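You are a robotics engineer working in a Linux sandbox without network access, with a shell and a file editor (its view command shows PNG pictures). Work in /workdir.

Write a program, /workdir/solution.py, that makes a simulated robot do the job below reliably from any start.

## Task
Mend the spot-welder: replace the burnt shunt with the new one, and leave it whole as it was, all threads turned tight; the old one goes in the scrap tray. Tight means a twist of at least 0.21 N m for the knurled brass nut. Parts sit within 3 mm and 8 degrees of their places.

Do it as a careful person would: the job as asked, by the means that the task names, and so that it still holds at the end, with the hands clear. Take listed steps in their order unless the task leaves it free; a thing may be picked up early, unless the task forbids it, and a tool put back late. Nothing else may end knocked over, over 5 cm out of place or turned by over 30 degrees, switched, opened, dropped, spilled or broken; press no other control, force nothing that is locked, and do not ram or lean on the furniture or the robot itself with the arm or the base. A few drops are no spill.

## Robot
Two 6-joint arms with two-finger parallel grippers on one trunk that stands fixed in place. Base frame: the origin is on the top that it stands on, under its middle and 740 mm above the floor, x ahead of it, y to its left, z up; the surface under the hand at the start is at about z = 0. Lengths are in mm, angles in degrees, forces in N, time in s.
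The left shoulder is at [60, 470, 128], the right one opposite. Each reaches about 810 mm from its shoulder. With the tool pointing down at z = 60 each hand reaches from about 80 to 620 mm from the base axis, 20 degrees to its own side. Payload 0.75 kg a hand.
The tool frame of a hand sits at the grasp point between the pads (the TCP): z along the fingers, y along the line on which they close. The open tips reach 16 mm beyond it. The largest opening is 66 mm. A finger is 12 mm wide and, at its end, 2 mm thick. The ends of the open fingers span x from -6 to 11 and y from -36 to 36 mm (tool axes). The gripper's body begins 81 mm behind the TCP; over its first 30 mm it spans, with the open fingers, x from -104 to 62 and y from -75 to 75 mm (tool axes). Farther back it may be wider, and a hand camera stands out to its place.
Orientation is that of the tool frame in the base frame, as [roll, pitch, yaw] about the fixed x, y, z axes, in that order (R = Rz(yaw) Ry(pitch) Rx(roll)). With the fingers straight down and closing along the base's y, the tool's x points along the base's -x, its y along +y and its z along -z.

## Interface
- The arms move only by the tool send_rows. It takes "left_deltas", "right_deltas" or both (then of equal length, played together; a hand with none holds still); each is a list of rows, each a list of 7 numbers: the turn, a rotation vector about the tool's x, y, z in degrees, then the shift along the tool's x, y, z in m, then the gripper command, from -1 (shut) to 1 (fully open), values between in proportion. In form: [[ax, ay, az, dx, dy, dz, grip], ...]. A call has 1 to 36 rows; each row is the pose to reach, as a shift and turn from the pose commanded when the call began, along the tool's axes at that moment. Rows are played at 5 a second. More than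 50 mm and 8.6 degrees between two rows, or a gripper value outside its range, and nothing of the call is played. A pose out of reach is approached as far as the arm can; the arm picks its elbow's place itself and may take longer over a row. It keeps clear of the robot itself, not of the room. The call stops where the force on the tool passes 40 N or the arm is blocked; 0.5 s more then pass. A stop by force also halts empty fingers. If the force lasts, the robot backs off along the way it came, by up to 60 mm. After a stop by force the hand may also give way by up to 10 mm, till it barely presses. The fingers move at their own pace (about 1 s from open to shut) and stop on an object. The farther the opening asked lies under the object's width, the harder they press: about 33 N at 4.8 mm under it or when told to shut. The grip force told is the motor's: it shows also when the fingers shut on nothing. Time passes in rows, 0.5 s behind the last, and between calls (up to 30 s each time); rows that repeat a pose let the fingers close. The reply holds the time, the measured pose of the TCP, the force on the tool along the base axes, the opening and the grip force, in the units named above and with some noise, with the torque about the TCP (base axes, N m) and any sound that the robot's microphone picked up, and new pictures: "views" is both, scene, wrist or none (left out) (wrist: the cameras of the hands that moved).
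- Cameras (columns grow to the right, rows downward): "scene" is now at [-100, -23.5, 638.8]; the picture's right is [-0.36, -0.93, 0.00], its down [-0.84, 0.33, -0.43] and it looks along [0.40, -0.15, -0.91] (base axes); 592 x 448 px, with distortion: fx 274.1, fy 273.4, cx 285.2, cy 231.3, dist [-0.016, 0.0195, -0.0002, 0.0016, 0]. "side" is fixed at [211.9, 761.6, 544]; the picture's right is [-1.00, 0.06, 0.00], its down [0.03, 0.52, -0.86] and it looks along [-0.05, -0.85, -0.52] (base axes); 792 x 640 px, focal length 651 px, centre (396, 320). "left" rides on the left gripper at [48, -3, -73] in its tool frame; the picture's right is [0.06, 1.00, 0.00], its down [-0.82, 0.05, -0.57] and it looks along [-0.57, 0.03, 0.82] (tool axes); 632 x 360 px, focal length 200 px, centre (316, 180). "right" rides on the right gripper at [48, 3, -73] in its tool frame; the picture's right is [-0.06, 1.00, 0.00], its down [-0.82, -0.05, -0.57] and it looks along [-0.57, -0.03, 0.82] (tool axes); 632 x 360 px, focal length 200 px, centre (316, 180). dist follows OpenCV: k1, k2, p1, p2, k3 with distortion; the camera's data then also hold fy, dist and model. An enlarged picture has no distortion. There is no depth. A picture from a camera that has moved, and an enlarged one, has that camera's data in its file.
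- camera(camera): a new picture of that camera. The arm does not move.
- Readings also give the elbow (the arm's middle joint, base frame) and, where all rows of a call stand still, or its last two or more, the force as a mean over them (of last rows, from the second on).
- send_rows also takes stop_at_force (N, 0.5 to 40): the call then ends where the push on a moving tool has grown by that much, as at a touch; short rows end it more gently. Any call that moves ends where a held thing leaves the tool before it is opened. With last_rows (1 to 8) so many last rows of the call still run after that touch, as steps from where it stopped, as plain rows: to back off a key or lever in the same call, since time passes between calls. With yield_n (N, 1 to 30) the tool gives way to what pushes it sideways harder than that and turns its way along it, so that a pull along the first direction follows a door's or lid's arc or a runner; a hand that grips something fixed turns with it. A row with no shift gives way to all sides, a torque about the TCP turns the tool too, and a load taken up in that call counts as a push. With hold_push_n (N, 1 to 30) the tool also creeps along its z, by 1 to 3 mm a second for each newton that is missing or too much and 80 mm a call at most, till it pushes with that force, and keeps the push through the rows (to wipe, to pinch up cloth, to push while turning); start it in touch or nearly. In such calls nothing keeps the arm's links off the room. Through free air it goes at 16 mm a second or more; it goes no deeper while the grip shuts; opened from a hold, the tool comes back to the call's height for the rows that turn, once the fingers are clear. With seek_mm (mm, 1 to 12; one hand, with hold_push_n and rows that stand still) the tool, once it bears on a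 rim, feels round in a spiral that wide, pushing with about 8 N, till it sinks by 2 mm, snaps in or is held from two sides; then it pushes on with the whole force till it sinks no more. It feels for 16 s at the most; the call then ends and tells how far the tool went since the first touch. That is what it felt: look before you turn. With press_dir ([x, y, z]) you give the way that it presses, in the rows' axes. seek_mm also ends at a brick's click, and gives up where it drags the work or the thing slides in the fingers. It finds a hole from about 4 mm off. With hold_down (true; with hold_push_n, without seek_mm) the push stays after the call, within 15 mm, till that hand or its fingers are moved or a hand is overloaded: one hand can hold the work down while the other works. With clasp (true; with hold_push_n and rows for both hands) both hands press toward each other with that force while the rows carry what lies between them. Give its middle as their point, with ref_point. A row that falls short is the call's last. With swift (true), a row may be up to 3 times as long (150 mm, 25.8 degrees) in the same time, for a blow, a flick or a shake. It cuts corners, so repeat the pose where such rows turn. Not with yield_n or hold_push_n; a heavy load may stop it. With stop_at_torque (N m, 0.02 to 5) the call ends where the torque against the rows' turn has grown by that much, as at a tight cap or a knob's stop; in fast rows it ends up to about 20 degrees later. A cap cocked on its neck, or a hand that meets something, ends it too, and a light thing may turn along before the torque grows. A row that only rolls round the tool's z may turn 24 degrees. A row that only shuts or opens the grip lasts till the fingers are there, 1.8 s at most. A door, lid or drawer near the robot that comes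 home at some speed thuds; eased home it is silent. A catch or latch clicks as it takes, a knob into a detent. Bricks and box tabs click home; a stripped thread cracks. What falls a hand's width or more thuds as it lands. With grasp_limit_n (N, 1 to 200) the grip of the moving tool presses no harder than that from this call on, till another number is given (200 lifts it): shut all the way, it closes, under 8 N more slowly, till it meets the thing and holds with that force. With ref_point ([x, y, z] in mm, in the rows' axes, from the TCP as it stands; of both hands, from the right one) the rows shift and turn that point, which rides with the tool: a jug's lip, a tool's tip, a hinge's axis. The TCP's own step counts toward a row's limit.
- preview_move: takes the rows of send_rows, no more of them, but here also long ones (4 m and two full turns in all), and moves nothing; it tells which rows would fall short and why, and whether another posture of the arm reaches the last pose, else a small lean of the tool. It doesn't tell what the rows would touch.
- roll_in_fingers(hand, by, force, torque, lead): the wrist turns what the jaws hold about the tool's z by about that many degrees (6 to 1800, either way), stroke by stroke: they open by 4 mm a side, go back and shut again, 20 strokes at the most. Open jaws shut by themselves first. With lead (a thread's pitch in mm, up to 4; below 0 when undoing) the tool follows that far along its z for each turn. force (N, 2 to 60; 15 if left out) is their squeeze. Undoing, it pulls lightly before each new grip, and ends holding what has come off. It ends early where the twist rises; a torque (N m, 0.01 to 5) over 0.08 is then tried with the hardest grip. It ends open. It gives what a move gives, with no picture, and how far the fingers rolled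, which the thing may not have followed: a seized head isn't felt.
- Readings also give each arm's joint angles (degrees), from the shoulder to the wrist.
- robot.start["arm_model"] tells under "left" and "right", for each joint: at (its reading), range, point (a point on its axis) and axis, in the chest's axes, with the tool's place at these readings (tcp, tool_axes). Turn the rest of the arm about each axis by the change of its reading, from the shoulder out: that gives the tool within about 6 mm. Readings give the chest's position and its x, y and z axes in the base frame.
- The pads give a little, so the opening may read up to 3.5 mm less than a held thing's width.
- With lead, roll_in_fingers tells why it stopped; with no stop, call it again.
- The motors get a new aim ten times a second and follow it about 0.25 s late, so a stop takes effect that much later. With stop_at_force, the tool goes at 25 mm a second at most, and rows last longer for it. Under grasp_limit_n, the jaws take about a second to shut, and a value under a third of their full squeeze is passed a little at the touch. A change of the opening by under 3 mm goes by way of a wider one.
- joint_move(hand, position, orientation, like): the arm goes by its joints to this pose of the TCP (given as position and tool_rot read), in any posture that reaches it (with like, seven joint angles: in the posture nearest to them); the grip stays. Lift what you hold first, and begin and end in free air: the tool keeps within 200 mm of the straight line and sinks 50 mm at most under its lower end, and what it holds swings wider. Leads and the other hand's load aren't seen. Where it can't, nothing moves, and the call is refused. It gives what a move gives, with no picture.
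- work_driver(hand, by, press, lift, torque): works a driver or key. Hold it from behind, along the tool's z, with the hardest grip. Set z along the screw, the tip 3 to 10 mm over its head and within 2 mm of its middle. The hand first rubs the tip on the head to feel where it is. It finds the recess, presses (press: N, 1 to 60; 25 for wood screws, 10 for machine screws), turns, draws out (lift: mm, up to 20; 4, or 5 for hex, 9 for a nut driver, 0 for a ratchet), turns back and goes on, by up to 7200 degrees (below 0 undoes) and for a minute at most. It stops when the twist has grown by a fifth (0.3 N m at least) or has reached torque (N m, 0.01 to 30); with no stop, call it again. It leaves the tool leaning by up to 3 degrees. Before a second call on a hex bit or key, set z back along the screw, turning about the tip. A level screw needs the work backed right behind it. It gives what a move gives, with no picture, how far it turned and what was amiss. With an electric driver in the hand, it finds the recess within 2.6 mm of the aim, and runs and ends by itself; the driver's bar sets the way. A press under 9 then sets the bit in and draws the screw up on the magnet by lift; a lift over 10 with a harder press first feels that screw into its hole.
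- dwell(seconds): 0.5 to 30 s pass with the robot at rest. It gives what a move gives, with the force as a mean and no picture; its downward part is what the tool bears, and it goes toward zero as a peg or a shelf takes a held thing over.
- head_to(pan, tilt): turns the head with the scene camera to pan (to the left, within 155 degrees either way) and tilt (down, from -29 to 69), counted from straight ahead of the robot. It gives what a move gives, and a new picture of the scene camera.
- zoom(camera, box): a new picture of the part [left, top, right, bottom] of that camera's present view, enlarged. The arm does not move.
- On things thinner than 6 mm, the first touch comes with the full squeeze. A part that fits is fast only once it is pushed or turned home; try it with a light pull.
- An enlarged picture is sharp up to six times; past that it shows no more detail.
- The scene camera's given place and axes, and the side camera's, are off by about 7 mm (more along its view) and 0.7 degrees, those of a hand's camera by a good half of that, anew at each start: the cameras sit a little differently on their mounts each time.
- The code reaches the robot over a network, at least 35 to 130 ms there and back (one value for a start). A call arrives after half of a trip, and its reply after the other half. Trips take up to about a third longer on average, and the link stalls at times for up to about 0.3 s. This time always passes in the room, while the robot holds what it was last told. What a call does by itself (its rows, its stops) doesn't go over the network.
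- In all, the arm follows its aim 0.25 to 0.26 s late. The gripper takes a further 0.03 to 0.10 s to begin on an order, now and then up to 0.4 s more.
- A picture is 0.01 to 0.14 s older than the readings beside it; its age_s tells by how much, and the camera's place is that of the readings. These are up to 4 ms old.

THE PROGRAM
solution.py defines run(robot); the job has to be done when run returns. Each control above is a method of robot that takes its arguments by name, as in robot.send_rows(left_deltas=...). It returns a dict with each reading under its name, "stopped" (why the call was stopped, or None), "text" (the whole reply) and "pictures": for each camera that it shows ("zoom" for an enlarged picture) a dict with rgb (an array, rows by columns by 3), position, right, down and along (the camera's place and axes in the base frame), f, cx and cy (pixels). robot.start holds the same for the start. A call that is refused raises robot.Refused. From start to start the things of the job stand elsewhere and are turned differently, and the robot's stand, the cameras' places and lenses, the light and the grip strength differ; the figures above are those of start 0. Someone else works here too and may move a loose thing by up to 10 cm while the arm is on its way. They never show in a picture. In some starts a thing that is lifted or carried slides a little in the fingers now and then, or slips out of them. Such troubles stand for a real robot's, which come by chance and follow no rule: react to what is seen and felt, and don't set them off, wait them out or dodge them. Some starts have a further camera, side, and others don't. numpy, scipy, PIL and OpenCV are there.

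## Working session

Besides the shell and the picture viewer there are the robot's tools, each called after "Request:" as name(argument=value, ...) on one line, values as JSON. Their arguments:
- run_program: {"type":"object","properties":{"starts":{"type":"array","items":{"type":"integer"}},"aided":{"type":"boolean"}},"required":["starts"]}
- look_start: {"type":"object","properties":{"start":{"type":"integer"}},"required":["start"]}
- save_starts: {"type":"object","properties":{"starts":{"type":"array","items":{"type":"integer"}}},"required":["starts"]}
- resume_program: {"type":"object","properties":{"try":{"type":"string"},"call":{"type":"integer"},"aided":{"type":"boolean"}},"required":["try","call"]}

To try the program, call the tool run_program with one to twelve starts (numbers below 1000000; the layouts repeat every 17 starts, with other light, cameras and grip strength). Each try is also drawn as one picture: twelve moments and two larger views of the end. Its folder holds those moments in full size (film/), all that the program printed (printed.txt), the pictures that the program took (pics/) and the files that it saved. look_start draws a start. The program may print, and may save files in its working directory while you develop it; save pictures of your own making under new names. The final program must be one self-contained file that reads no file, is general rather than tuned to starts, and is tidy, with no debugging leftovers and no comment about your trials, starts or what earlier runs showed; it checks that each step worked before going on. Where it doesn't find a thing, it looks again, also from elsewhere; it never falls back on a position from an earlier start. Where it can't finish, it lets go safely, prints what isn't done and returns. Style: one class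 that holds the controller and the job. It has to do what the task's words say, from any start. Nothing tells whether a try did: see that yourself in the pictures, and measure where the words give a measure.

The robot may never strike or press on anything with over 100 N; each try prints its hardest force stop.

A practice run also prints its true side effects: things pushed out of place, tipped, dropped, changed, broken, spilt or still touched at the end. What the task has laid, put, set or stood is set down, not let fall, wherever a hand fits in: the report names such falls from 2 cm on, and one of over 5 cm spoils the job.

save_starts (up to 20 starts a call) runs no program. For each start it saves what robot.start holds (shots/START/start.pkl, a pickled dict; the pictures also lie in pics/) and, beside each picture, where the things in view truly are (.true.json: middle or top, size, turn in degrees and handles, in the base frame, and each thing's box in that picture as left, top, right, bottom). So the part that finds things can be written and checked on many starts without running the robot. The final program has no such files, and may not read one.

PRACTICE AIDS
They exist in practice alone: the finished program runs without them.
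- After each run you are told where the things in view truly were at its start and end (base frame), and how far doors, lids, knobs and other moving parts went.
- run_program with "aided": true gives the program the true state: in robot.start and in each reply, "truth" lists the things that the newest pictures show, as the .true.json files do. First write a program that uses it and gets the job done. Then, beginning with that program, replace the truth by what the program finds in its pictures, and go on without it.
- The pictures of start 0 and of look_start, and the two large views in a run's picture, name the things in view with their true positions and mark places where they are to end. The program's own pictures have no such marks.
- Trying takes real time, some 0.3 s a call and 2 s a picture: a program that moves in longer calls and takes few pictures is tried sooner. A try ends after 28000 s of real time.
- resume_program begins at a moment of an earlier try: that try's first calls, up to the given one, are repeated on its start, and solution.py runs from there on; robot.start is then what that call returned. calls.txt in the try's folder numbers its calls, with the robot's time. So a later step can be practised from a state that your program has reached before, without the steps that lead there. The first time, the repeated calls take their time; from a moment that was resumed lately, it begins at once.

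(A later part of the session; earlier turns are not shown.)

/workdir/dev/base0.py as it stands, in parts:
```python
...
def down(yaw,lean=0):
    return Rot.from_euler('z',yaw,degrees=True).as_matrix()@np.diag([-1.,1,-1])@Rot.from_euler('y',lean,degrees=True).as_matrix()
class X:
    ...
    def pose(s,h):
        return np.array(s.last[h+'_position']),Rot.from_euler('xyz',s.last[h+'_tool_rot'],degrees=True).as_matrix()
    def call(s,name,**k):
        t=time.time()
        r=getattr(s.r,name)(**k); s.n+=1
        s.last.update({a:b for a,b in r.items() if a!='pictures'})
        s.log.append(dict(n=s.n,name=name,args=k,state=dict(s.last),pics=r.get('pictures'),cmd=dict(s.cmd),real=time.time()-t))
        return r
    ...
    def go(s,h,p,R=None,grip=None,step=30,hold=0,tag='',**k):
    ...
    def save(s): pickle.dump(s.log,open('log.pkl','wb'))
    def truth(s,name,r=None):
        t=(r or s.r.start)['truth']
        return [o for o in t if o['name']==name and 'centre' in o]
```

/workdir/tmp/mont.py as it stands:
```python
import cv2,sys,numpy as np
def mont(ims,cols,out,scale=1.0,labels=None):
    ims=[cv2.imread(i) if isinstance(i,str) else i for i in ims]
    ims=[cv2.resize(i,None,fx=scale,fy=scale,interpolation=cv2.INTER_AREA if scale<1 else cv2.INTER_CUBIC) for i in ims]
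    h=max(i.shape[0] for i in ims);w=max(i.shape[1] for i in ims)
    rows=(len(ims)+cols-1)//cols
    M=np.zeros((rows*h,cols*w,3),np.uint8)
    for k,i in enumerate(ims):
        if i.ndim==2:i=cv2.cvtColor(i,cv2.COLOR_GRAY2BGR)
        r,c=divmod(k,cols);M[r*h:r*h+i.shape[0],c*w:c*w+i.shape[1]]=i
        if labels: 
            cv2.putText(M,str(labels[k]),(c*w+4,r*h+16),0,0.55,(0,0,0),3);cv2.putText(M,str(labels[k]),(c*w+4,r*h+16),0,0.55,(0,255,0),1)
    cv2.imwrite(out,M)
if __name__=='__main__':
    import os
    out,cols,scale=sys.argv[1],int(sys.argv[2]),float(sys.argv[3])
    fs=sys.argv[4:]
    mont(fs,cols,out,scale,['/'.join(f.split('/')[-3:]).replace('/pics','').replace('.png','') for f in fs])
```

View /workdir/tmp/m.png

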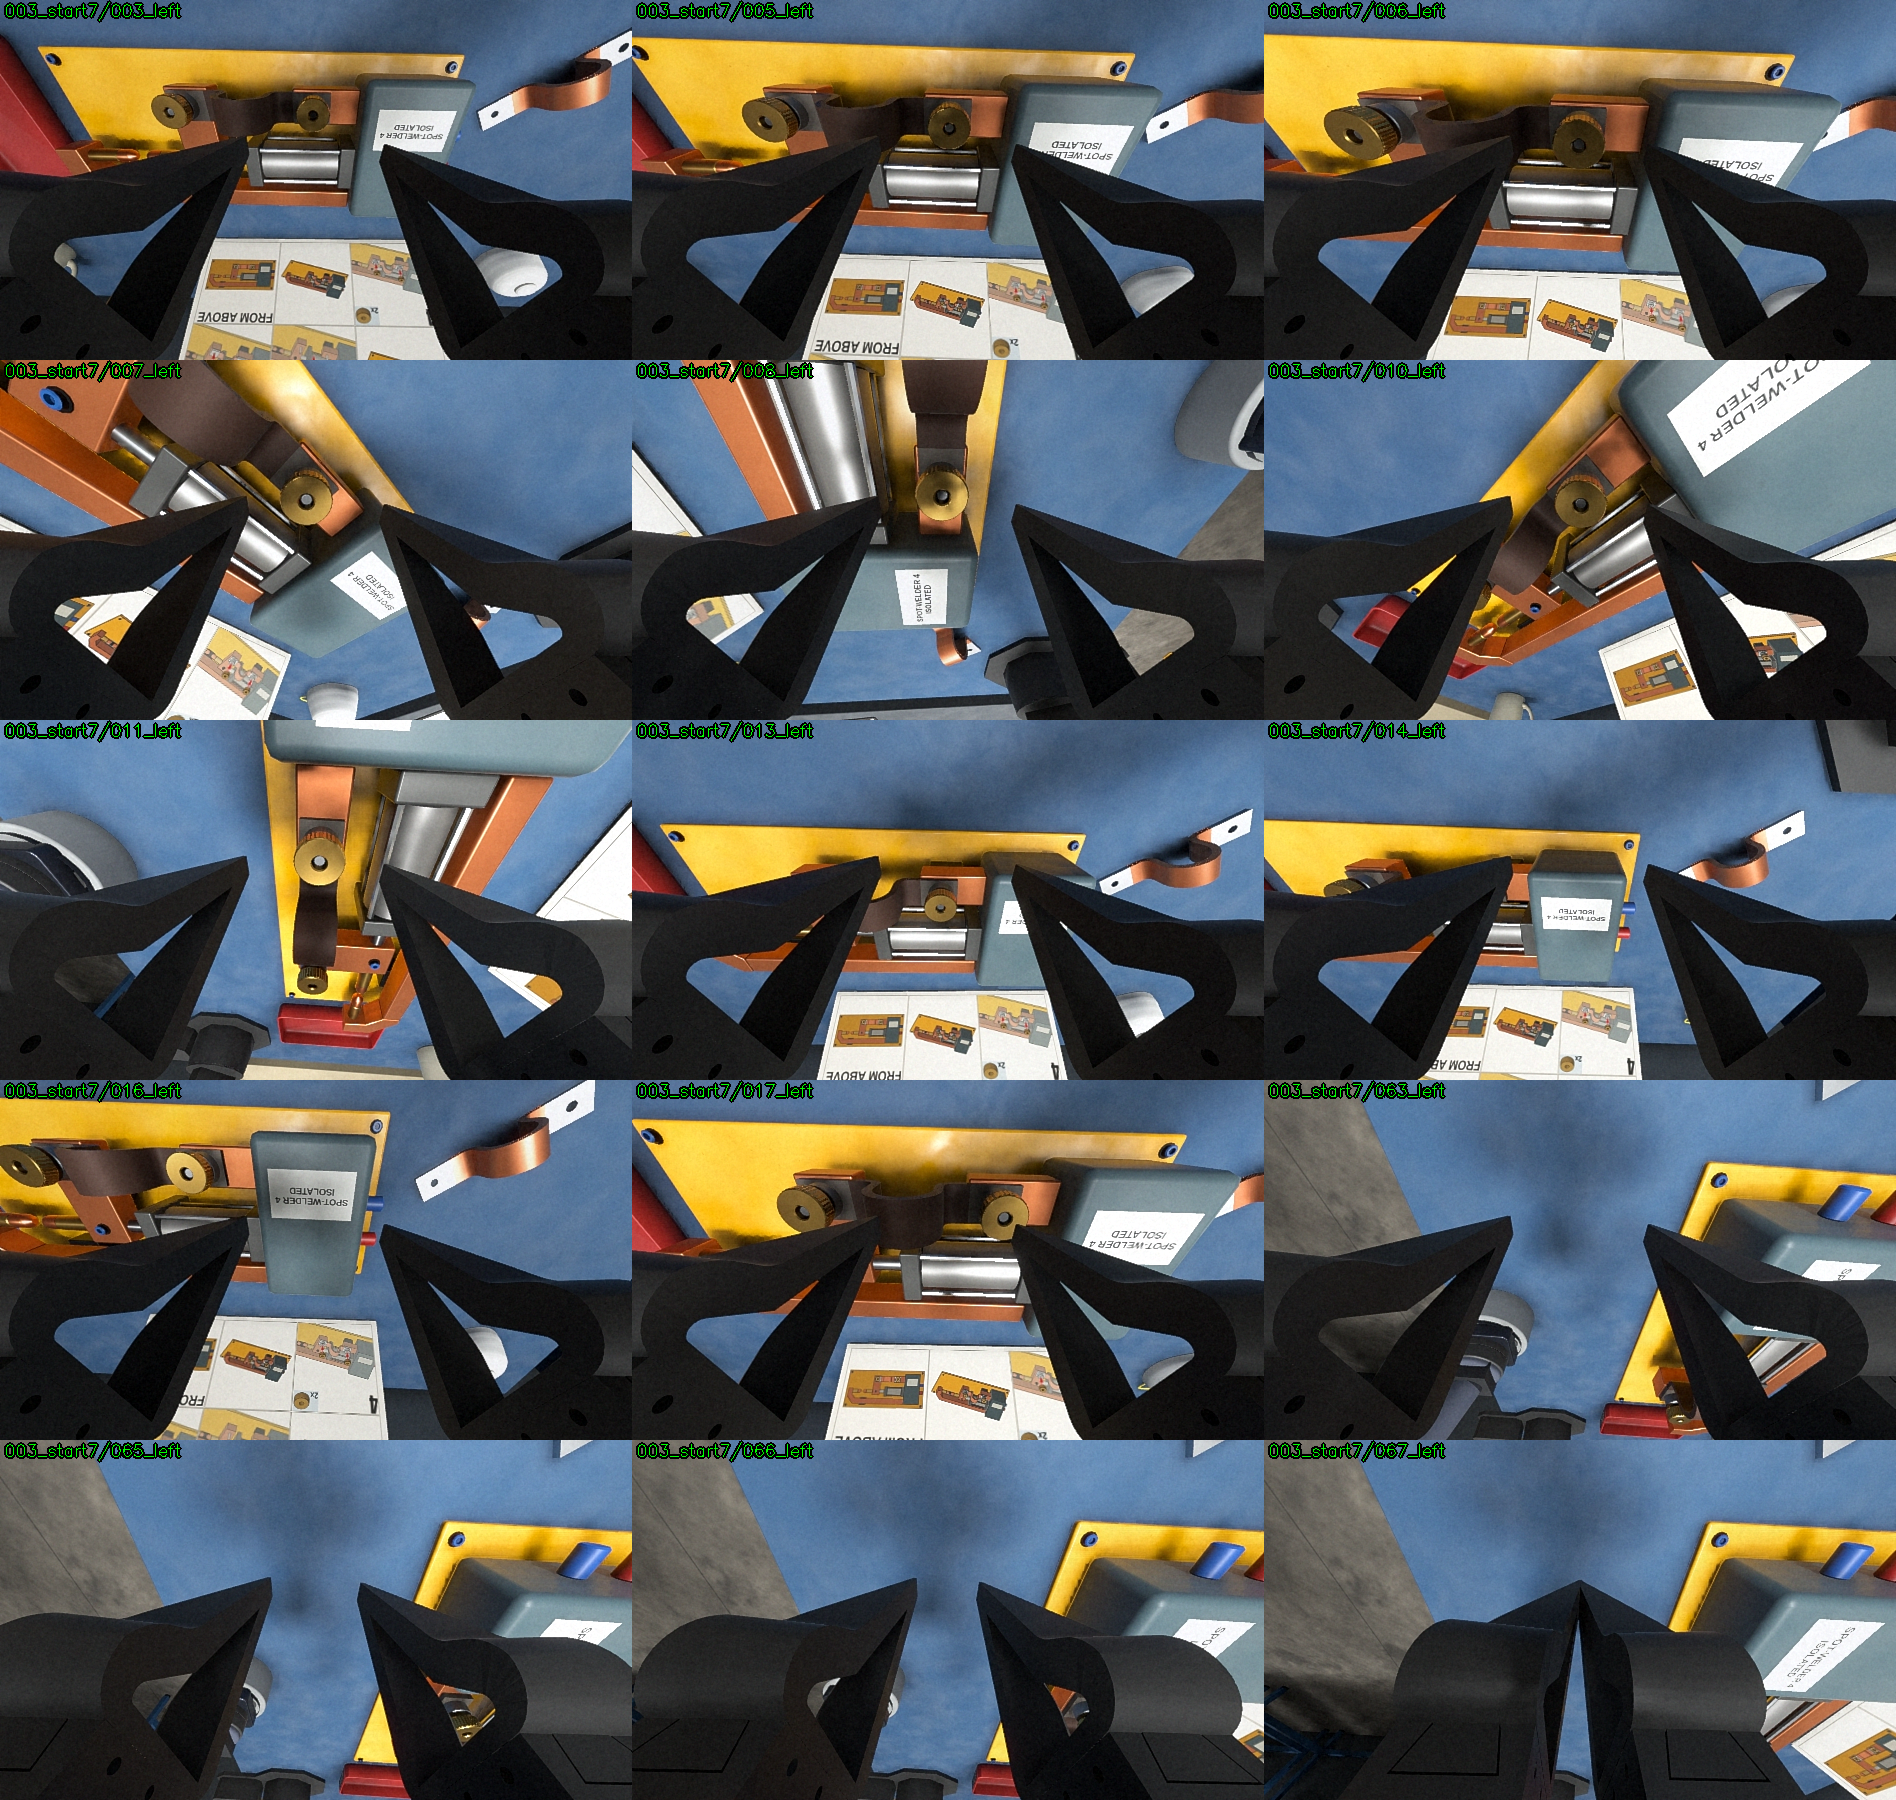

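```bash
cd /workdir; cat >> dev/base0.py <<'E'
    def zoom_at(s,cam,P,k,pic=None):
        p=pic or s.r.start['pictures'][cam]
        d=np.array(P)-p['position']; z=d@p['along']
        u=p['cx']+p['f']*(d@p['right'])/z; v=p['cy']+p['f']*(d@p['down'])/z
        H,W=p['rgb'].shape[:2]
        w,h=W/k/2,H/k/2
        u=np.clip(u,w,W-w); v=np.clip(v,h,H-h)
        r=s.call('zoom',camera=cam,box=[float(u-w),float(v-h),float(u+w),float(v+h)])
        cv2.imwrite('z%03d_%s.png'%(s.n,cam),r['pictures']['zoom']['rgb'][...,::-1])
        return r
E
cat dev/base0.py > solution.py; cat >> solution.py <<'E'
def run(robot):
    x=X(robot)
    c=np.array(x.truth('burnt shunt')[0]['centre']); c[2]=0
    try:
      x.go('right',[250,-400,260],down(0))
      x.go('left',[350,400,260],down(0))
      for dy in (140,0,-170):
          x.zoom_at('scene',c+[35,dy,50],4.5)
          x.zoom_at('side',c+[35,dy,50],3)
      x.zoom_at('scene',x.truth('new shunt')[0]['centre'],6)
      x.zoom_at('side',c+[0,65,80],8)
      x.zoom_at('side',c+[0,-65,80],8)
      x.zoom_at('side',x.pose('left')[0]+[0,0,50],3)
      x.zoom_at('side',x.pose('right')[0]+[0,0,50],3)
      x.go('left',[200,100,200],down(0))
      x.zoom_at('side',x.pose('left')[0]+[0,0,20],6)
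      x.go('left',[200,100,200],down(90))
      x.zoom_at('side',x.pose('left')[0]+[0,0,20],6)
    finally:
      x.save()
E
```

```text
(no output)
```

Request:
run_program(starts=[0,4,3], aided=true)

```text
start 0: the program ran to its end; ended at 11 s after 17 calls; force stops 0; side effects: none; picture: runs/004_start0/film.png
truly, at the start (base frame, mm): new shunt middle [88.0, 121.0, 26.0], turned -96.0 degrees; pressure collar middle [263.0, 105.0, 74.0], turned -90.0 degrees; pressure collar middle [263.0, -25.0, 74.0], turned -90.0 degrees; knurled brass nut middle [263.0, 105.0, 88.0], turned -90.0 degrees; knurled brass nut middle [263.0, -25.0, 88.0], turned -90.0 degrees; burnt shunt middle [263.0, 40.0, 88.0], turned -90.0 degrees; scrap tray top [303.0, -315.0, 4.0], turned -90.0 degrees; scrap tray middle [303.0, -315.0, 15.0], turned -90.0 degrees; leaflet middle [578.0, -45.0, 133.0], turned -103.0 degrees; mug middle [588.0, -430.0, 48.0], turned 50.0 degrees
truly, at the end (base frame, mm): new shunt middle [88.0, 121.0, 26.0], turned -96.0 degrees; pressure collar middle [263.0, 105.0, 74.0], turned -90.0 degrees; pressure collar middle [263.0, -25.0, 74.0], turned -90.0 degrees; knurled brass nut middle [263.0, 105.0, 88.0], turned -90.0 degrees; knurled brass nut middle [263.0, -25.0, 88.0], turned -90.0 degrees; burnt shunt middle [263.0, 40.0, 88.0], turned -90.0 degrees; scrap tray top [303.0, -315.0, 4.0], turned -90.0 degrees; scrap tray middle [303.0, -315.0, 15.0], turned -90.0 degrees; mug middle [588.0, -430.0, 48.0], turned 50.0 degrees; leaflet middle [578.0, -45.0, 133.0], turned -103.0 degrees
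1  right t 2.2 p [ 251.1 -398.8  260.4] err [1.1 1.2 0.4] [ 0.3 -0.2 -0.3] F [3.0, 1.9, 2.6] T [-0.02, -0.07, -0.1] w 66.1 0.0 None
2  left t 4.5 p [351.  398.9 258. ] err [ 1.  -1.1 -2. ] [-0.4  0.3  0. ] F [5.7, -2.6, 2.8] T [-0.01, -0.04, 0.11] w 66.1 0.0 None
14  left t 8.4 p [199.7 102.3 199.5] err [-0.3  2.3 -0.5] [ 0.2 -0.4 -0.1] F [-2.2, 5.7, -3.1] T [-0.08, 0.01, -0.05] w 66.1 0.1 None
16  left t 11.4 p [199.7 101.3 199.6] err [-0.3  1.3 -0.4] [ 0.2 -0.3 -0.5] F [-0.9, 2.5, -0.7] T [-0.07, -0.09, -0.05] w 66.1 0.0 None

start 4: the program ran to its end; ended at 11 s after 17 calls; force stops 0; side effects: none; picture: runs/004_start4/film.png
truly, at the start (base frame, mm): new shunt middle [318.0, 439.0, 26.0], turned 50.0 degrees; pressure collar middle [163.0, 105.0, 74.0], turned -90.0 degrees; pressure collar middle [163.0, -25.0, 74.0], turned -90.0 degrees; knurled brass nut middle [163.0, 105.0, 88.0], turned -90.0 degrees; knurled brass nut middle [163.0, -25.0, 88.0], turned -90.0 degrees; burnt shunt middle [163.0, 40.0, 88.0], turned -90.0 degrees; scrap tray top [203.0, -315.0, 4.0], turned -90.0 degrees; mug middle [488.0, -430.0, 48.0], turned 50.0 degrees; dust mask middle [488.0, 510.0, 32.0], turned -70.0 degrees; scrap tray middle [203.0, -315.0, 15.0], turned -90.0 degrees; leaflet middle [470.0, -4.0, 133.0], turned -83.0 degrees
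truly, at the end (base frame, mm): new shunt middle [318.0, 439.0, 26.0], turned 50.0 degrees; pressure collar middle [163.0, 105.0, 74.0], turned -90.0 degrees; pressure collar middle [163.0, -25.0, 74.0], turned -90.0 degrees; knurled brass nut middle [163.0, 105.0, 88.0], turned -90.0 degrees; knurled brass nut middle [163.0, -25.0, 88.0], turned -90.0 degrees; burnt shunt middle [163.0, 40.0, 88.0], turned -90.0 degrees; scrap tray top [203.0, -315.0, 4.0], turned -90.0 degrees; scrap tray middle [203.0, -315.0, 15.0], turned -90.0 degrees; leaflet middle [470.0, -4.0, 133.0], turned -83.0 degrees; mug middle [488.0, -430.0, 48.0], turned 50.0 degrees
1  right t 1.9 p [ 252.5 -399.7  259.8] err [ 2.5  0.3 -0.2] [-0.2 -0.5  0.3] F [2.7, 0.8, 2.5] T [0.08, -0.08, 0.09] w 66.1 0.1 None
2  left t 3.0 p [352.3 398.6 258.6] err [ 2.3 -1.4 -1.4] [-0.1  0.1  0.1] F [6.0, -2.3, 3.0] T [0.01, 0.0, 0.08] w 66.1 0.1 None
14  left t 7.7 p [199.4 104.5 197.3] err [-0.6  4.5 -2.7] [ 0.7 -0.3 -0.1] F [-1.1, 5.8, -2.0] T [0.06, 0.04, -0.06] w 66.1 0.0 None
16  left t 10.9 p [201.4 102.7 197. ] err [ 1.4  2.7 -3. ] [ 0.7 -0.7 -0.5] F [-1.9, 4.0, -1.4] T [0.04, 0.05, -0.09] w 66.1 0.2 None

start 3: the program ran to its end; ended at 13 s after 17 calls; force stops 0; side effects: none; picture: runs/004_start3/film.png
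truly, at the start (base frame, mm): new shunt middle [379.0, 278.0, 26.0], turned 20.0 degrees; pressure collar middle [263.0, 5.0, 74.0], turned -90.0 degrees; pressure collar middle [263.0, -125.0, 74.0], turned -90.0 degrees; knurled brass nut middle [263.0, 5.0, 88.0], turned -90.0 degrees; knurled brass nut middle [263.0, -125.0, 88.0], turned -90.0 degrees; burnt shunt middle [263.0, -60.0, 88.0], turned -90.0 degrees; scrap tray top [303.0, -415.0, 4.0], turned -90.0 degrees; leaflet middle [557.0, -189.0, 133.0], turned -91.0 degrees; scrap tray middle [303.0, -415.0, 15.0], turned -90.0 degrees
truly, at the end (base frame, mm): new shunt middle [379.0, 278.0, 26.0], turned 20.0 degrees; pressure collar middle [263.0, 5.0, 74.0], turned -90.0 degrees; pressure collar middle [263.0, -125.0, 74.0], turned -90.0 degrees; knurled brass nut middle [263.0, 5.0, 88.0], turned -90.0 degrees; knurled brass nut middle [263.0, -125.0, 88.0], turned -90.0 degrees; burnt shunt middle [263.0, -60.0, 88.0], turned -90.0 degrees; scrap tray top [303.0, -415.0, 4.0], turned -90.0 degrees; scrap tray middle [303.0, -415.0, 15.0], turned -90.0 degrees; leaflet middle [557.0, -189.0, 133.0], turned -91.0 degrees; mug middle [588.0, -530.0, 48.0], turned 50.0 degrees
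1  right t 2.3 p [ 251.3 -398.6  259.6] err [ 1.3  1.4 -0.4] [ 0.3 -0.1  0. ] F [3.4, 2.1, 3.3] T [-0.05, -0.02, -0.13] w 65.9 0.0 None
2  left t 5.5 p [350.6 399.8 257.6] err [ 0.6 -0.2 -2.4] [-0.6  0.4  0.3] F [5.8, -1.1, 3.2] T [0.04, -0.06, 0.11] w 65.9 0.1 None
14  left t 9.7 p [200.1 103.1 200.5] err [0.1 3.1 0.5] [-0.   0.  -0.1] F [-2.3, 6.4, -2.3] T [-0.05, 0.02, -0.08] w 65.9 0.1 None
16  left t 12.8 p [201.  101.  200.6] err [1.  1.  0.6] [-0.3 -0.3 -0.3] F [0.6, -0.2, -0.5] T [-0.09, -0.06, -0.07] w 65.9 0.1 None
```

```bash
cd /workdir; python3 tmp/mont.py tmp/m.png 3 0.8 runs/004_start0/z0{10,15,17}_side.png runs/004_start3/z0{11,15,17}_side.png
cat > dev/ortho.py <<'E'
import pickle,numpy as np,cv2
def proj(p,P):
    d=P-p['position']; z=d@p['along']
    return np.stack([p['cx']+p['f']*(d@p['right'])/z,p['cy']+p['f']*(d@p['down'])/z],-1)
def ray(p,u,v):
    return p['along']+p['right']*(u-p['cx'])/p['f']+p['down']*(v-p['cy'])/p['f']
def onplane(p,u,v,ax,val):
    r=ray(p,u,v); return p['position']+r*(val-p['position'][ax])/r[ax]
def load(run):
    return {e['n']:e for e in pickle.load(open(f'/workdir/runs/{run}/log.pkl','rb'))}
E
python3 tmp/mont.py tmp/m2.png 3 1 runs/004_start4/z00{3,5,7}_scene.png runs/004_start0/z00{3,5,9}_scene.png
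```

```text
(no output)
```

View /workdir/tmp/m.png

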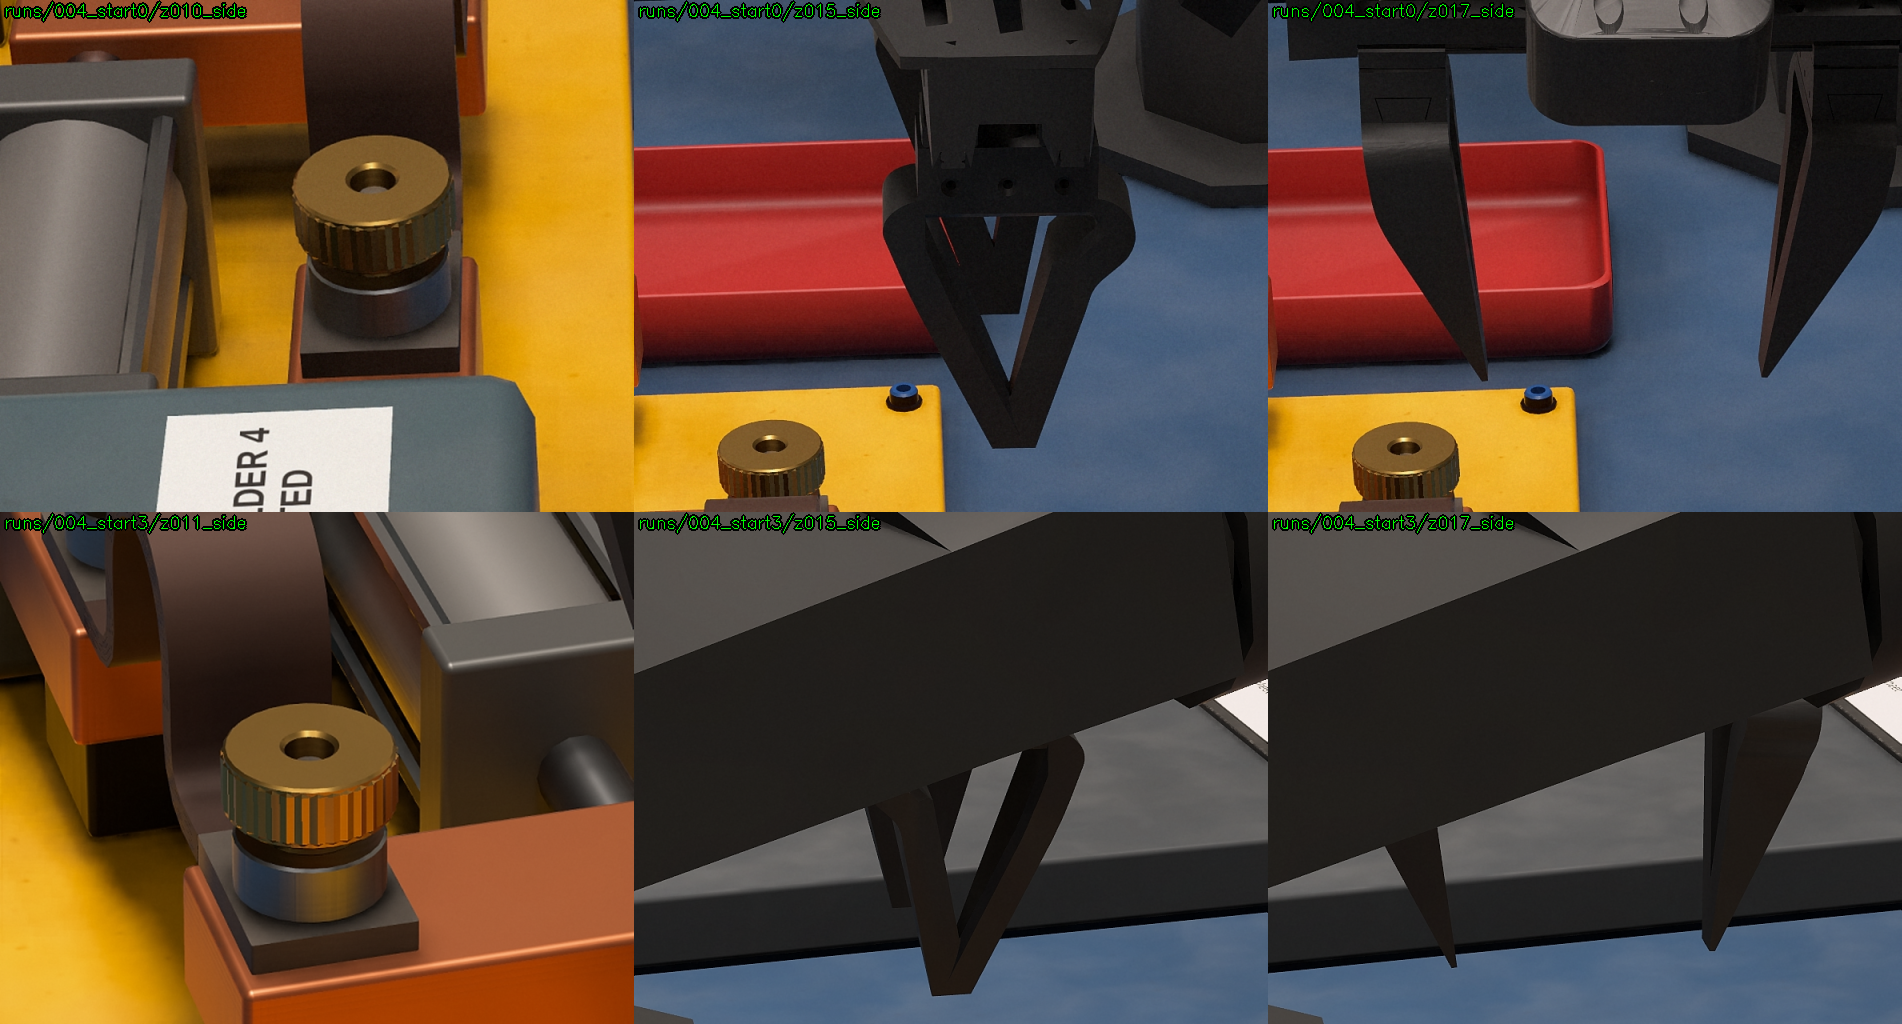

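View /workdir/tmp/m2.png

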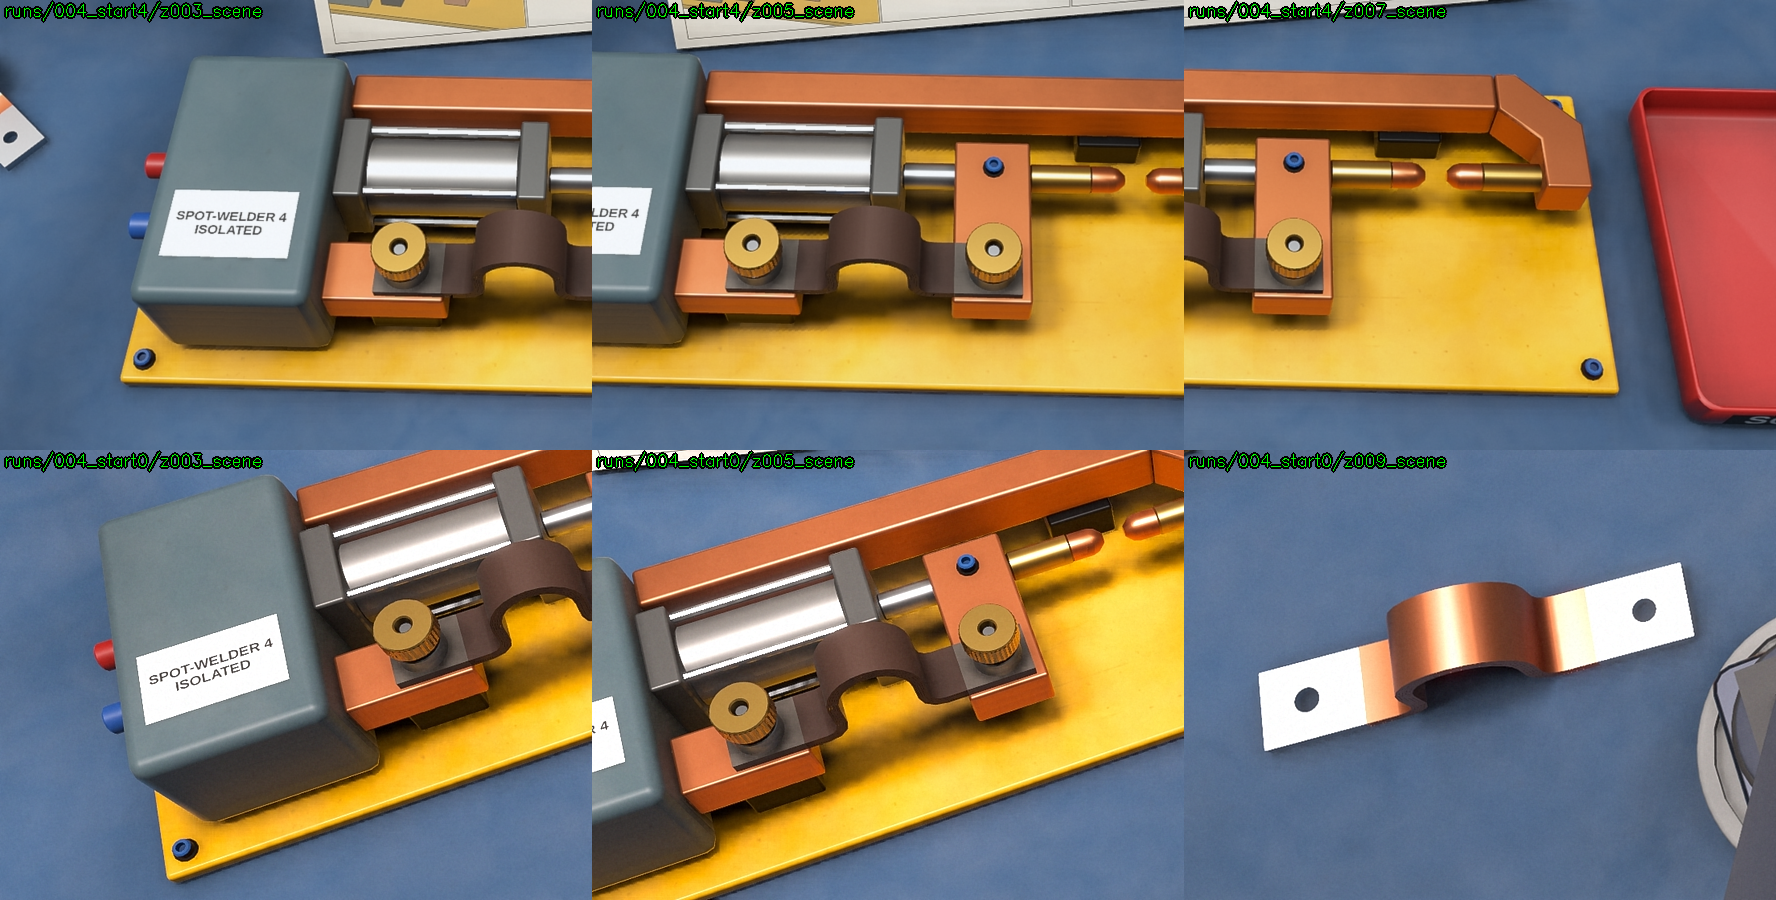

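```bash
cd /workdir; cat > tmp/a.py <<'E'
import sys; sys.path.insert(0,'dev')
from ortho import *
np.set_printoptions(precision=1,suppress=True)
L=load('004_start4'); P={n:L[n]['pics']['zoom'] for n in (3,5,7)}
a=onplane(P[5],159,243,2,96); b=onplane(P[5],401,247,2,96); print(a,b,np.linalg.norm(a-b))
o=(a+b)/2; o[2]=0
def q(name,n,z,*pts): print(name,*[onplane(P[n],u,v,2,z)-o for u,v in pts])
q('plate',3,8,(122,378)); q('plate',7,8,(434,390),(388,96))
q('screw',3,14,(144,356)); q('screw',7,14,(408,367)); q('screw3',5,68,(401,165))
q('label',3,100,(174,189),(297,191),(289,259),(158,257))
q('box',3,100,(195,57),(349,60),(322,300),(132,296)); q('boxb',3,8,(165,345),(332,347))
q('lb',3,62,(323,298),(447,300),(330,242)); q('lbb',3,38,(330,315),(449,318))
q('rb',5,62,(365,143),(437,144),(440,300),(360,299))
q('cap',5,75,(106,115),(132,116),(123,190),(96,189),(283,118),(310,118),(308,194),(280,193))
q('bar',5,70,(117,70),(592,80),(115,103),(592,112)); q('bar',7,70,(312,76),(310,108))
L=load('004_start0'); P={n:L[n]['pics']['zoom'] for n in (3,5,7,9)}
o=onplane(P[9],122,249,2,6)/2+onplane(P[9],460,160,2,6)/2
q('sh',9,6,(122,249),(460,160),(110,252),(135,247),(75,223),(80,301),(175,197),(183,273))
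E
python3 tmp/a.py;  python3 tmp/mont.py tmp/m.png 2 1 runs/004_start4/z00{4,6}_side.png runs/004_start3/z006_side.png runs/004_start0/z006_side.png
```

```text
[163.7 110.2  96. ] [163.8 -19.4  96. ] 129.5826604958967
plate [-46.2 233.3   8. ]
plate [ -48.6 -254.     8. ] [ 149.5 -255.7    8. ]
screw [-34.9 221.1  14. ]
screw [ -37.4 -239.2   14. ]
screw3 [ 64.8 -66.1  68. ]
label [ 30.3 191.3 100. ] [ 30.4 123.3 100. ] [ -9.9 120.9 100. ] [-10.1 190.7 100. ]
box [118.  198.7 100. ] [117.6 106.8 100. ] [-32.5  99.9 100. ] [-32.1 199.1 100. ]
boxb [-26.  212.8   8. ] [-25.3 113.7   8. ]
lb [-16.3 109.5  62. ] [-16.2  40.5  62. ] [ 17.5 110.7  62. ]
lbb [-17.  110.2  38. ] [-17.5  41.9  38. ]
rb [ 82.5 -44.8  62. ] [ 82.7 -88.   62. ] [-15.9 -87.4  62. ] [-16.1 -43.3  62. ]
cap [ 91.5 110.   75. ] [91.1 94.4 75. ] [41.8 93.3 75. ] [ 42.2 108.8  75. ] [91.4  4.3 75. ] [ 91.7 -11.8  75. ] [ 41.3 -12.6  75. ] [41.6  3.4 75. ]
bar [126.8 109.1  70. ] [ 125.  -183.6   70. ] [103.  107.1  70. ] [ 102.  -181.3   70. ]
bar [ 124.5 -190.6   70. ] [ 101.6 -187.    70. ]
sh [ 6.9 64.7  0. ] [ -6.9 -64.7   0. ] [ 7.5 69.2  0. ] [ 5.9 59.9  0. ] [23.3 79.7  0. ] [-6.6 83.   0. ] [19.2 41.9  0. ] [-10.4  44.8   0. ]
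```

```bash
cd /workdir; cat > dev/trk.py <<'E'
import numpy as np, cv2, pickle
from scipy.spatial.transform import Rotation as Rot
np.set_printoptions(precision=2,suppress=True,linewidth=200)
def frame(p=(0,0,0),R=None):
    T=np.eye(4); T[:3,3]=p
    if R is not None: T[:3,:3]=R
    return T
def turn(v): return Rot.from_rotvec(v,degrees=True).as_matrix()
def rotvec(R): return Rot.from_matrix(R[:3,:3]).as_rotvec(degrees=True)
def apply(T,P): return np.asarray(P)@T[:3,:3].T+T[:3,3]
inv=np.linalg.inv
def unit(v): return v/np.maximum(np.linalg.norm(v,axis=-1,keepdims=True),1e-9)
class Pic:
    def __init__(s,d):
        s.rgb=np.asarray(d['rgb']); s.img=s.rgb.astype(np.float32); s.f=d['f']; s.c=np.array([d['cx'],d['cy']])-0.5
        U,_,V=np.linalg.svd(np.stack([d['right'],d['down'],d['along']],1))
        s.told=frame(d['position'],U@V)
    def px(s,Q): return s.c+s.f*Q[...,:2]/np.maximum(Q[...,2:],1e-3)
def box_outline(lo,hi,r,eye,step=4):
    lo,hi=np.array(lo,float)+r,np.array(hi,float)-r
    P,N,E=[],[],[]
    for a in range(3):
        b,c=(a+1)%3,(a+2)%3
        n=int((hi[a]-lo[a])/step)
        if n<1: continue
        for sb in (-1,1):
            for sc in (-1,1):
                p=np.zeros((n,3)); p[:,a]=lo[a]+(np.arange(n)+.5)/n*(hi[a]-lo[a])
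                p[:,b]=hi[b] if sb>0 else lo[b]; p[:,c]=hi[c] if sc>0 else lo[c]
                v=eye-p[0]
                if v[b]*sb*v[c]*sc>=0: continue
                m=np.zeros(3); m[b]=abs(v[c])*sb; m[c]=abs(v[b])*sc; m=unit(m)
                P.append(p+r*m); N.append(np.tile(m,(n,1))); E+=[(b,sb,c,sc)]*n
    if not P: return np.zeros((0,3)),np.zeros((0,3)),[]
    return np.vstack(P),np.vstack(N),E
def hidden_by(P,eye,lo,hi):
    d=eye-P; d=np.where(abs(d)<1e-6,1e-6,d)
    t0,t1=(np.array(lo)-P)/d,(np.array(hi)-P)/d
    a,b=np.minimum(t0,t1).max(1),np.maximum(t0,t1).min(1)
    return (a<b)&(b>0)&(a<1)
def ring(c,r,n=40):
    a=np.arange(n)*2*np.pi/n; N=np.stack([np.cos(a),np.sin(a),0*a],1)
    return np.array(c)+r*N,np.stack([-N[:,1],N[:,0],0*a],1),N
def across(P,T,O,eye):
    N=unit(np.cross(T,eye-P)); return N*np.sign((N*O).sum(1))[:,None]
def profiles(pic,uv,n,reach,wide=2):
    s=np.arange(-reach-3,reach+3.01,0.5); t=np.stack([-n[:,1],n[:,0]],1)
    acc=0; ks=np.linspace(-wide,wide,5)
    for k in ks:
        g=(uv+k*t)[:,None]+s[None,:,None]*n[:,None]
        acc=acc+cv2.remap(pic.img,g[...,0].astype(np.float32),g[...,1].astype(np.float32),cv2.INTER_LINEAR,borderMode=cv2.BORDER_REPLICATE)
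    return s,cv2.GaussianBlur(acc/len(ks),(7,1),1.0)
def tone(c):
    R,G,B=c[...,0],c[...,1],c[...,2]
    return np.stack([(R-B)/(R+B+30),2.5*(R-G)/(R+G+30),np.log(R+G+B+30)*.7,-(R-B)/(R+B+30),0*R],-1)
YEL,COP,WHI,GRE,ANY=range(5)
def candidates(pic,uv,n,kind,reach,wide=2):
    s,pr=profiles(pic,uv,n,reach,wide)
    g=np.linalg.norm(np.gradient(pr,axis=1),axis=2)*2
    tn=np.take_along_axis(tone(pr),kind[:,None,None],2)[...,0]
    m=slice(6,-6); lo=slice(5,-7); hi=slice(7,-5)
    step=tn[:,2:-10]-tn[:,10:-2]
    ok=(g[:,m]>=g[:,lo])&(g[:,m]>g[:,hi])&(g[:,m]>5)&((step>.15)|(kind==ANY)[:,None])
    off=s[m]+0.25*(g[:,lo]-g[:,hi])/np.minimum(g[:,lo]-2*g[:,m]+g[:,hi],-1e-6)
    st=np.where(ok,g[:,m],0)
    ok&=st>0.3*st.max(1,keepdims=True)
    return np.where(ok,off,1e3),st
FINGER=np.array([[x*sx,y,z] for sx in(-1,1) for x,y,z in [(8,-1.5,18),(8,5,18),(36,5,-50),(36,32,-50),(28,30,-30),(36,5,-65),(36,32,-65)]],float)
def finger_mask(pic,mount,width):
    m=np.zeros(pic.rgb.shape[:2],np.uint8)
    for sg in(-1,1):
        P=(FINGER+[0,width/2,0])*[1,sg,1]
        Q=apply(inv(mount),P); Q[:,2]=np.maximum(Q[:,2],3)
        cv2.fillConvexPoly(m,cv2.convexHull(pic.px(Q).astype(np.int32)),1)
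    return m
def load(run):
    return {e['n']:e for e in pickle.load(open(f'/workdir/runs/{run}/log.pkl','rb'))}
def tool(state,h): return frame(state[h+'_position'],Rot.from_euler('xyz',state[h+'_tool_rot'],degrees=True).as_matrix())
E
cat > dev/ba.py <<'E'
import sys; sys.path.insert(0,'/workdir/dev'); sys.path.insert(0,'/workdir/tmp')
from trk import *
from mont import mont
B={'plate':[[-50,-255,0],[150,235,8],1.5,YEL],
'label':[[-10,121,100],[30,191,100],0,WHI],
'box':[[-34,104,8],[122,208,100],8,GRE],
'lb':[[-18,41,40],[18,110,62],1.5,COP],
'rb':[[-18,-87,38],[82,-43,62],1.5,COP],
'cap1':[[41,93,25],[91,109,75],1.5,GRE],
'cap2':[[41,-12,8],[91,4,75],1.5,GRE],
'bar':[[102,-188,35],[126,108,70],1.5,COP]}
def model(eye,B,step=4):
    P,N,K,I=[],[],[],[]
    occ={k:(np.array(b[0])+(b[2]>4)*2-1,np.array(b[1])+1-(b[2]>4)*2) for k,b in B.items() if k not in('label','plate')}
    occ.update(n1=([-16,49,62],[16,83,97]),n2=([-16,-83,62],[16,-49,97]),sh=([-16,-83,61],[16,83,69]),ar=([-16,-30,61],[16,30,114]),cyl=([43,0,27],[89,95,73]),el=([55,-225,40],[75,0,60]),hook=([50,-240,30],[126,-185,70]))
    for k,b in B.items():
        p,n,e=box_outline(b[0],b[1],b[2],eye,step)
        ok=np.ones(len(p),bool)
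        for j,o in occ.items():
            if j!=k and k!='label': ok&=~hidden_by(p,eye,*o)
        P.append(p[ok]);N.append(n[ok]);K+=[b[3]]*ok.sum(); I+=[(k,)+x for x,o in zip(e,ok) if o]
    for sg in(-1,1):
        for nm,r in (('nutr',B_r['nutr']),('hole',B_r['hole'])):
            p,t,o=ring([0,65*sg,96],r,40 if r>8 else 20); n=across(p,t,o,eye)
            ok=~hidden_by(p,eye,*occ['ar'])&~hidden_by(p,eye,*occ['box'])
            P.append(p[ok]);N.append(n[ok]);K+=[ANY]*ok.sum(); I+=[(nm,oo) for oo in o[ok]]
    return np.vstack(P),np.vstack(N),np.array(K),I
B_r={'nutr':14.3,'hole':4.6}
def observe(pic,T,B,reach):
    eye=inv(T)[:3,3]; P,N,K,I=model(eye,B)
    Q=apply(T,P); uv=pic.px(Q); n=unit((N@T[:3,:3].T)[:,:2]); H,W=pic.rgb.shape[:2]
    ok=(Q[:,2]>20)&(uv>4).all(1)&(uv<[W-5,H-5]).all(1)
    iu=np.clip(uv,0,[W-1,H-1]).astype(int); ok&=pic.mask[iu[:,1],iu[:,0]]==0
    P,N,K,uv,n=P[ok],N[ok],K[ok],uv[ok],n[ok]; I=[i for i,o in zip(I,ok) if o]
    off,st=candidates(pic,uv,n,K,reach)
    return P,N,I,uv,n,off
def lin(pic,T,P,uv,n,off):
    Q=apply(T,P); d=((pic.px(Q)-uv)*n).sum(1); e=off-d[:,None]
    r=np.take_along_axis(e,abs(e).argmin(1)[:,None],1)[:,0]
    g=np.c_[n,-(n*Q[:,:2]).sum(1)/Q[:,2]]*(pic.f/Q[:,2:])
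    return r,np.c_[np.cross(Q,g)*np.pi/180,g],g
def fit(pics,T,B,reaches,prior=(3,10)):
    for reach in reaches:
        obs=[observe(p,T,B,reach) for p in pics]
        for it in range(6):
            sc=max(0.6,reach/2*0.7**it)
            rs,Js=zip(*[lin(p,T,o[0],*o[3:])[:2] for p,o in zip(pics,obs)]); r=np.concatenate(rs);J=np.vstack(Js)
            w=1/(1+(r/sc)**2)**2/sc**2/10
            x=np.linalg.solve(J.T@(J*w[:,None])+np.diag([prior[0]**-2]*3+[prior[1]**-2]*3),J.T@(w*r))
            T=frame(x[3:],turn(x[:3]))@T
    return T,r
def draw(pic,T,B,k=1):
    P,N,I,uv,n,off=observe(pic,T,B,3); r=lin(pic,T,P,uv,n,off)[0]
    im=cv2.resize(pic.rgb[...,::-1],None,fx=k,fy=k,interpolation=cv2.INTER_CUBIC)
    for a,b in zip(uv,r): cv2.circle(im,tuple((((a+.5)*k-.5)*16).astype(int)),20,(0,255,0) if abs(b)<1 else (255,0,255) if abs(b)<4 else (255,255,0),-1,cv2.LINE_AA,4)
    return im
def dataset():
    D=[]
    for run,c in (('004_start0',[263,40,0]),('004_start4',[163,40,0]),('004_start3',[263,-60,0])):
        L=load(run)
        for ns in ((3,5,7),(4,6,8)):
            pics=[Pic(L[n]['pics']['zoom']) for n in ns]
            for p in pics: p.mask=np.zeros(p.rgb.shape[:2],np.uint8)
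            D.append([pics,inv(pics[0].told)@frame(c),run])
    L=load('003_start7')
    for n,e in L.items():
        for h in('left','right'):
            if e['pics'] and h in e['pics'] and e['state'][h+'_position'][0]>150:
                p=Pic(e['pics'][h]); p.mask=finger_mask(p,inv(tool(e['state'],h))@p.told,e['state'][h+'_gripper_width'])
                D.append([[p],inv(p.told)@frame([263,-10,0]),(n,h)])
    return D
if __name__=='__main__':
    D=dataset()
    for d in D:
        d[1],r=fit(d[0],d[1],B,(24,24,16,10,6,4))
        print(d[2],len(r),np.mean(abs(r)<1).round(2))
    pickle.dump([d[1] for d in D],open('tmp/T0.pkl','wb'))
    mont([draw(D[i][0][j],D[i][1],B) for i,j in((1,0),(3,0),(3,1),(5,1))],2,'tmp/m.png')
    mont([draw(d[0][0],d[1],B) for d in D[6::2]],3,'tmp/m2.png')
E
time python3 dev/ba.py
```

```text
004_start0 1059 0.31
004_start0 1589 0.5
004_start4 1195 0.59
004_start4 1486 0.49
004_start3 1292 0.62
004_start3 1477 0.22
(3, 'left') 457 0.68
(4, 'left') 404 0.64
(5, 'left') 348 0.61
(6, 'left') 248 0.52
(7, 'left') 247 0.45
(8, 'left') 291 0.58
(9, 'left') 393 0.66
(10, 'left') 348 0.7
(11, 'left') 371 0.54
(12, 'left') 493 0.58
(13, 'left') 391 0.67
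(59, 'right') 478 0.77
(60, 'right') 397 0.65
(61, 'right') 359 0.65
(62, 'right') 263 0.68
(63, 'right') 475 0.35
(64, 'right') 219 0.68
(65, 'right') 238 0.82
(66, 'right') 410 0.67
(67, 'right') 245 0.79
(68, 'right') 224 0.69
(69, 'right') 375 0.66
real	0m6.454s
user	0m5.925s
sys	0m0.360s
```

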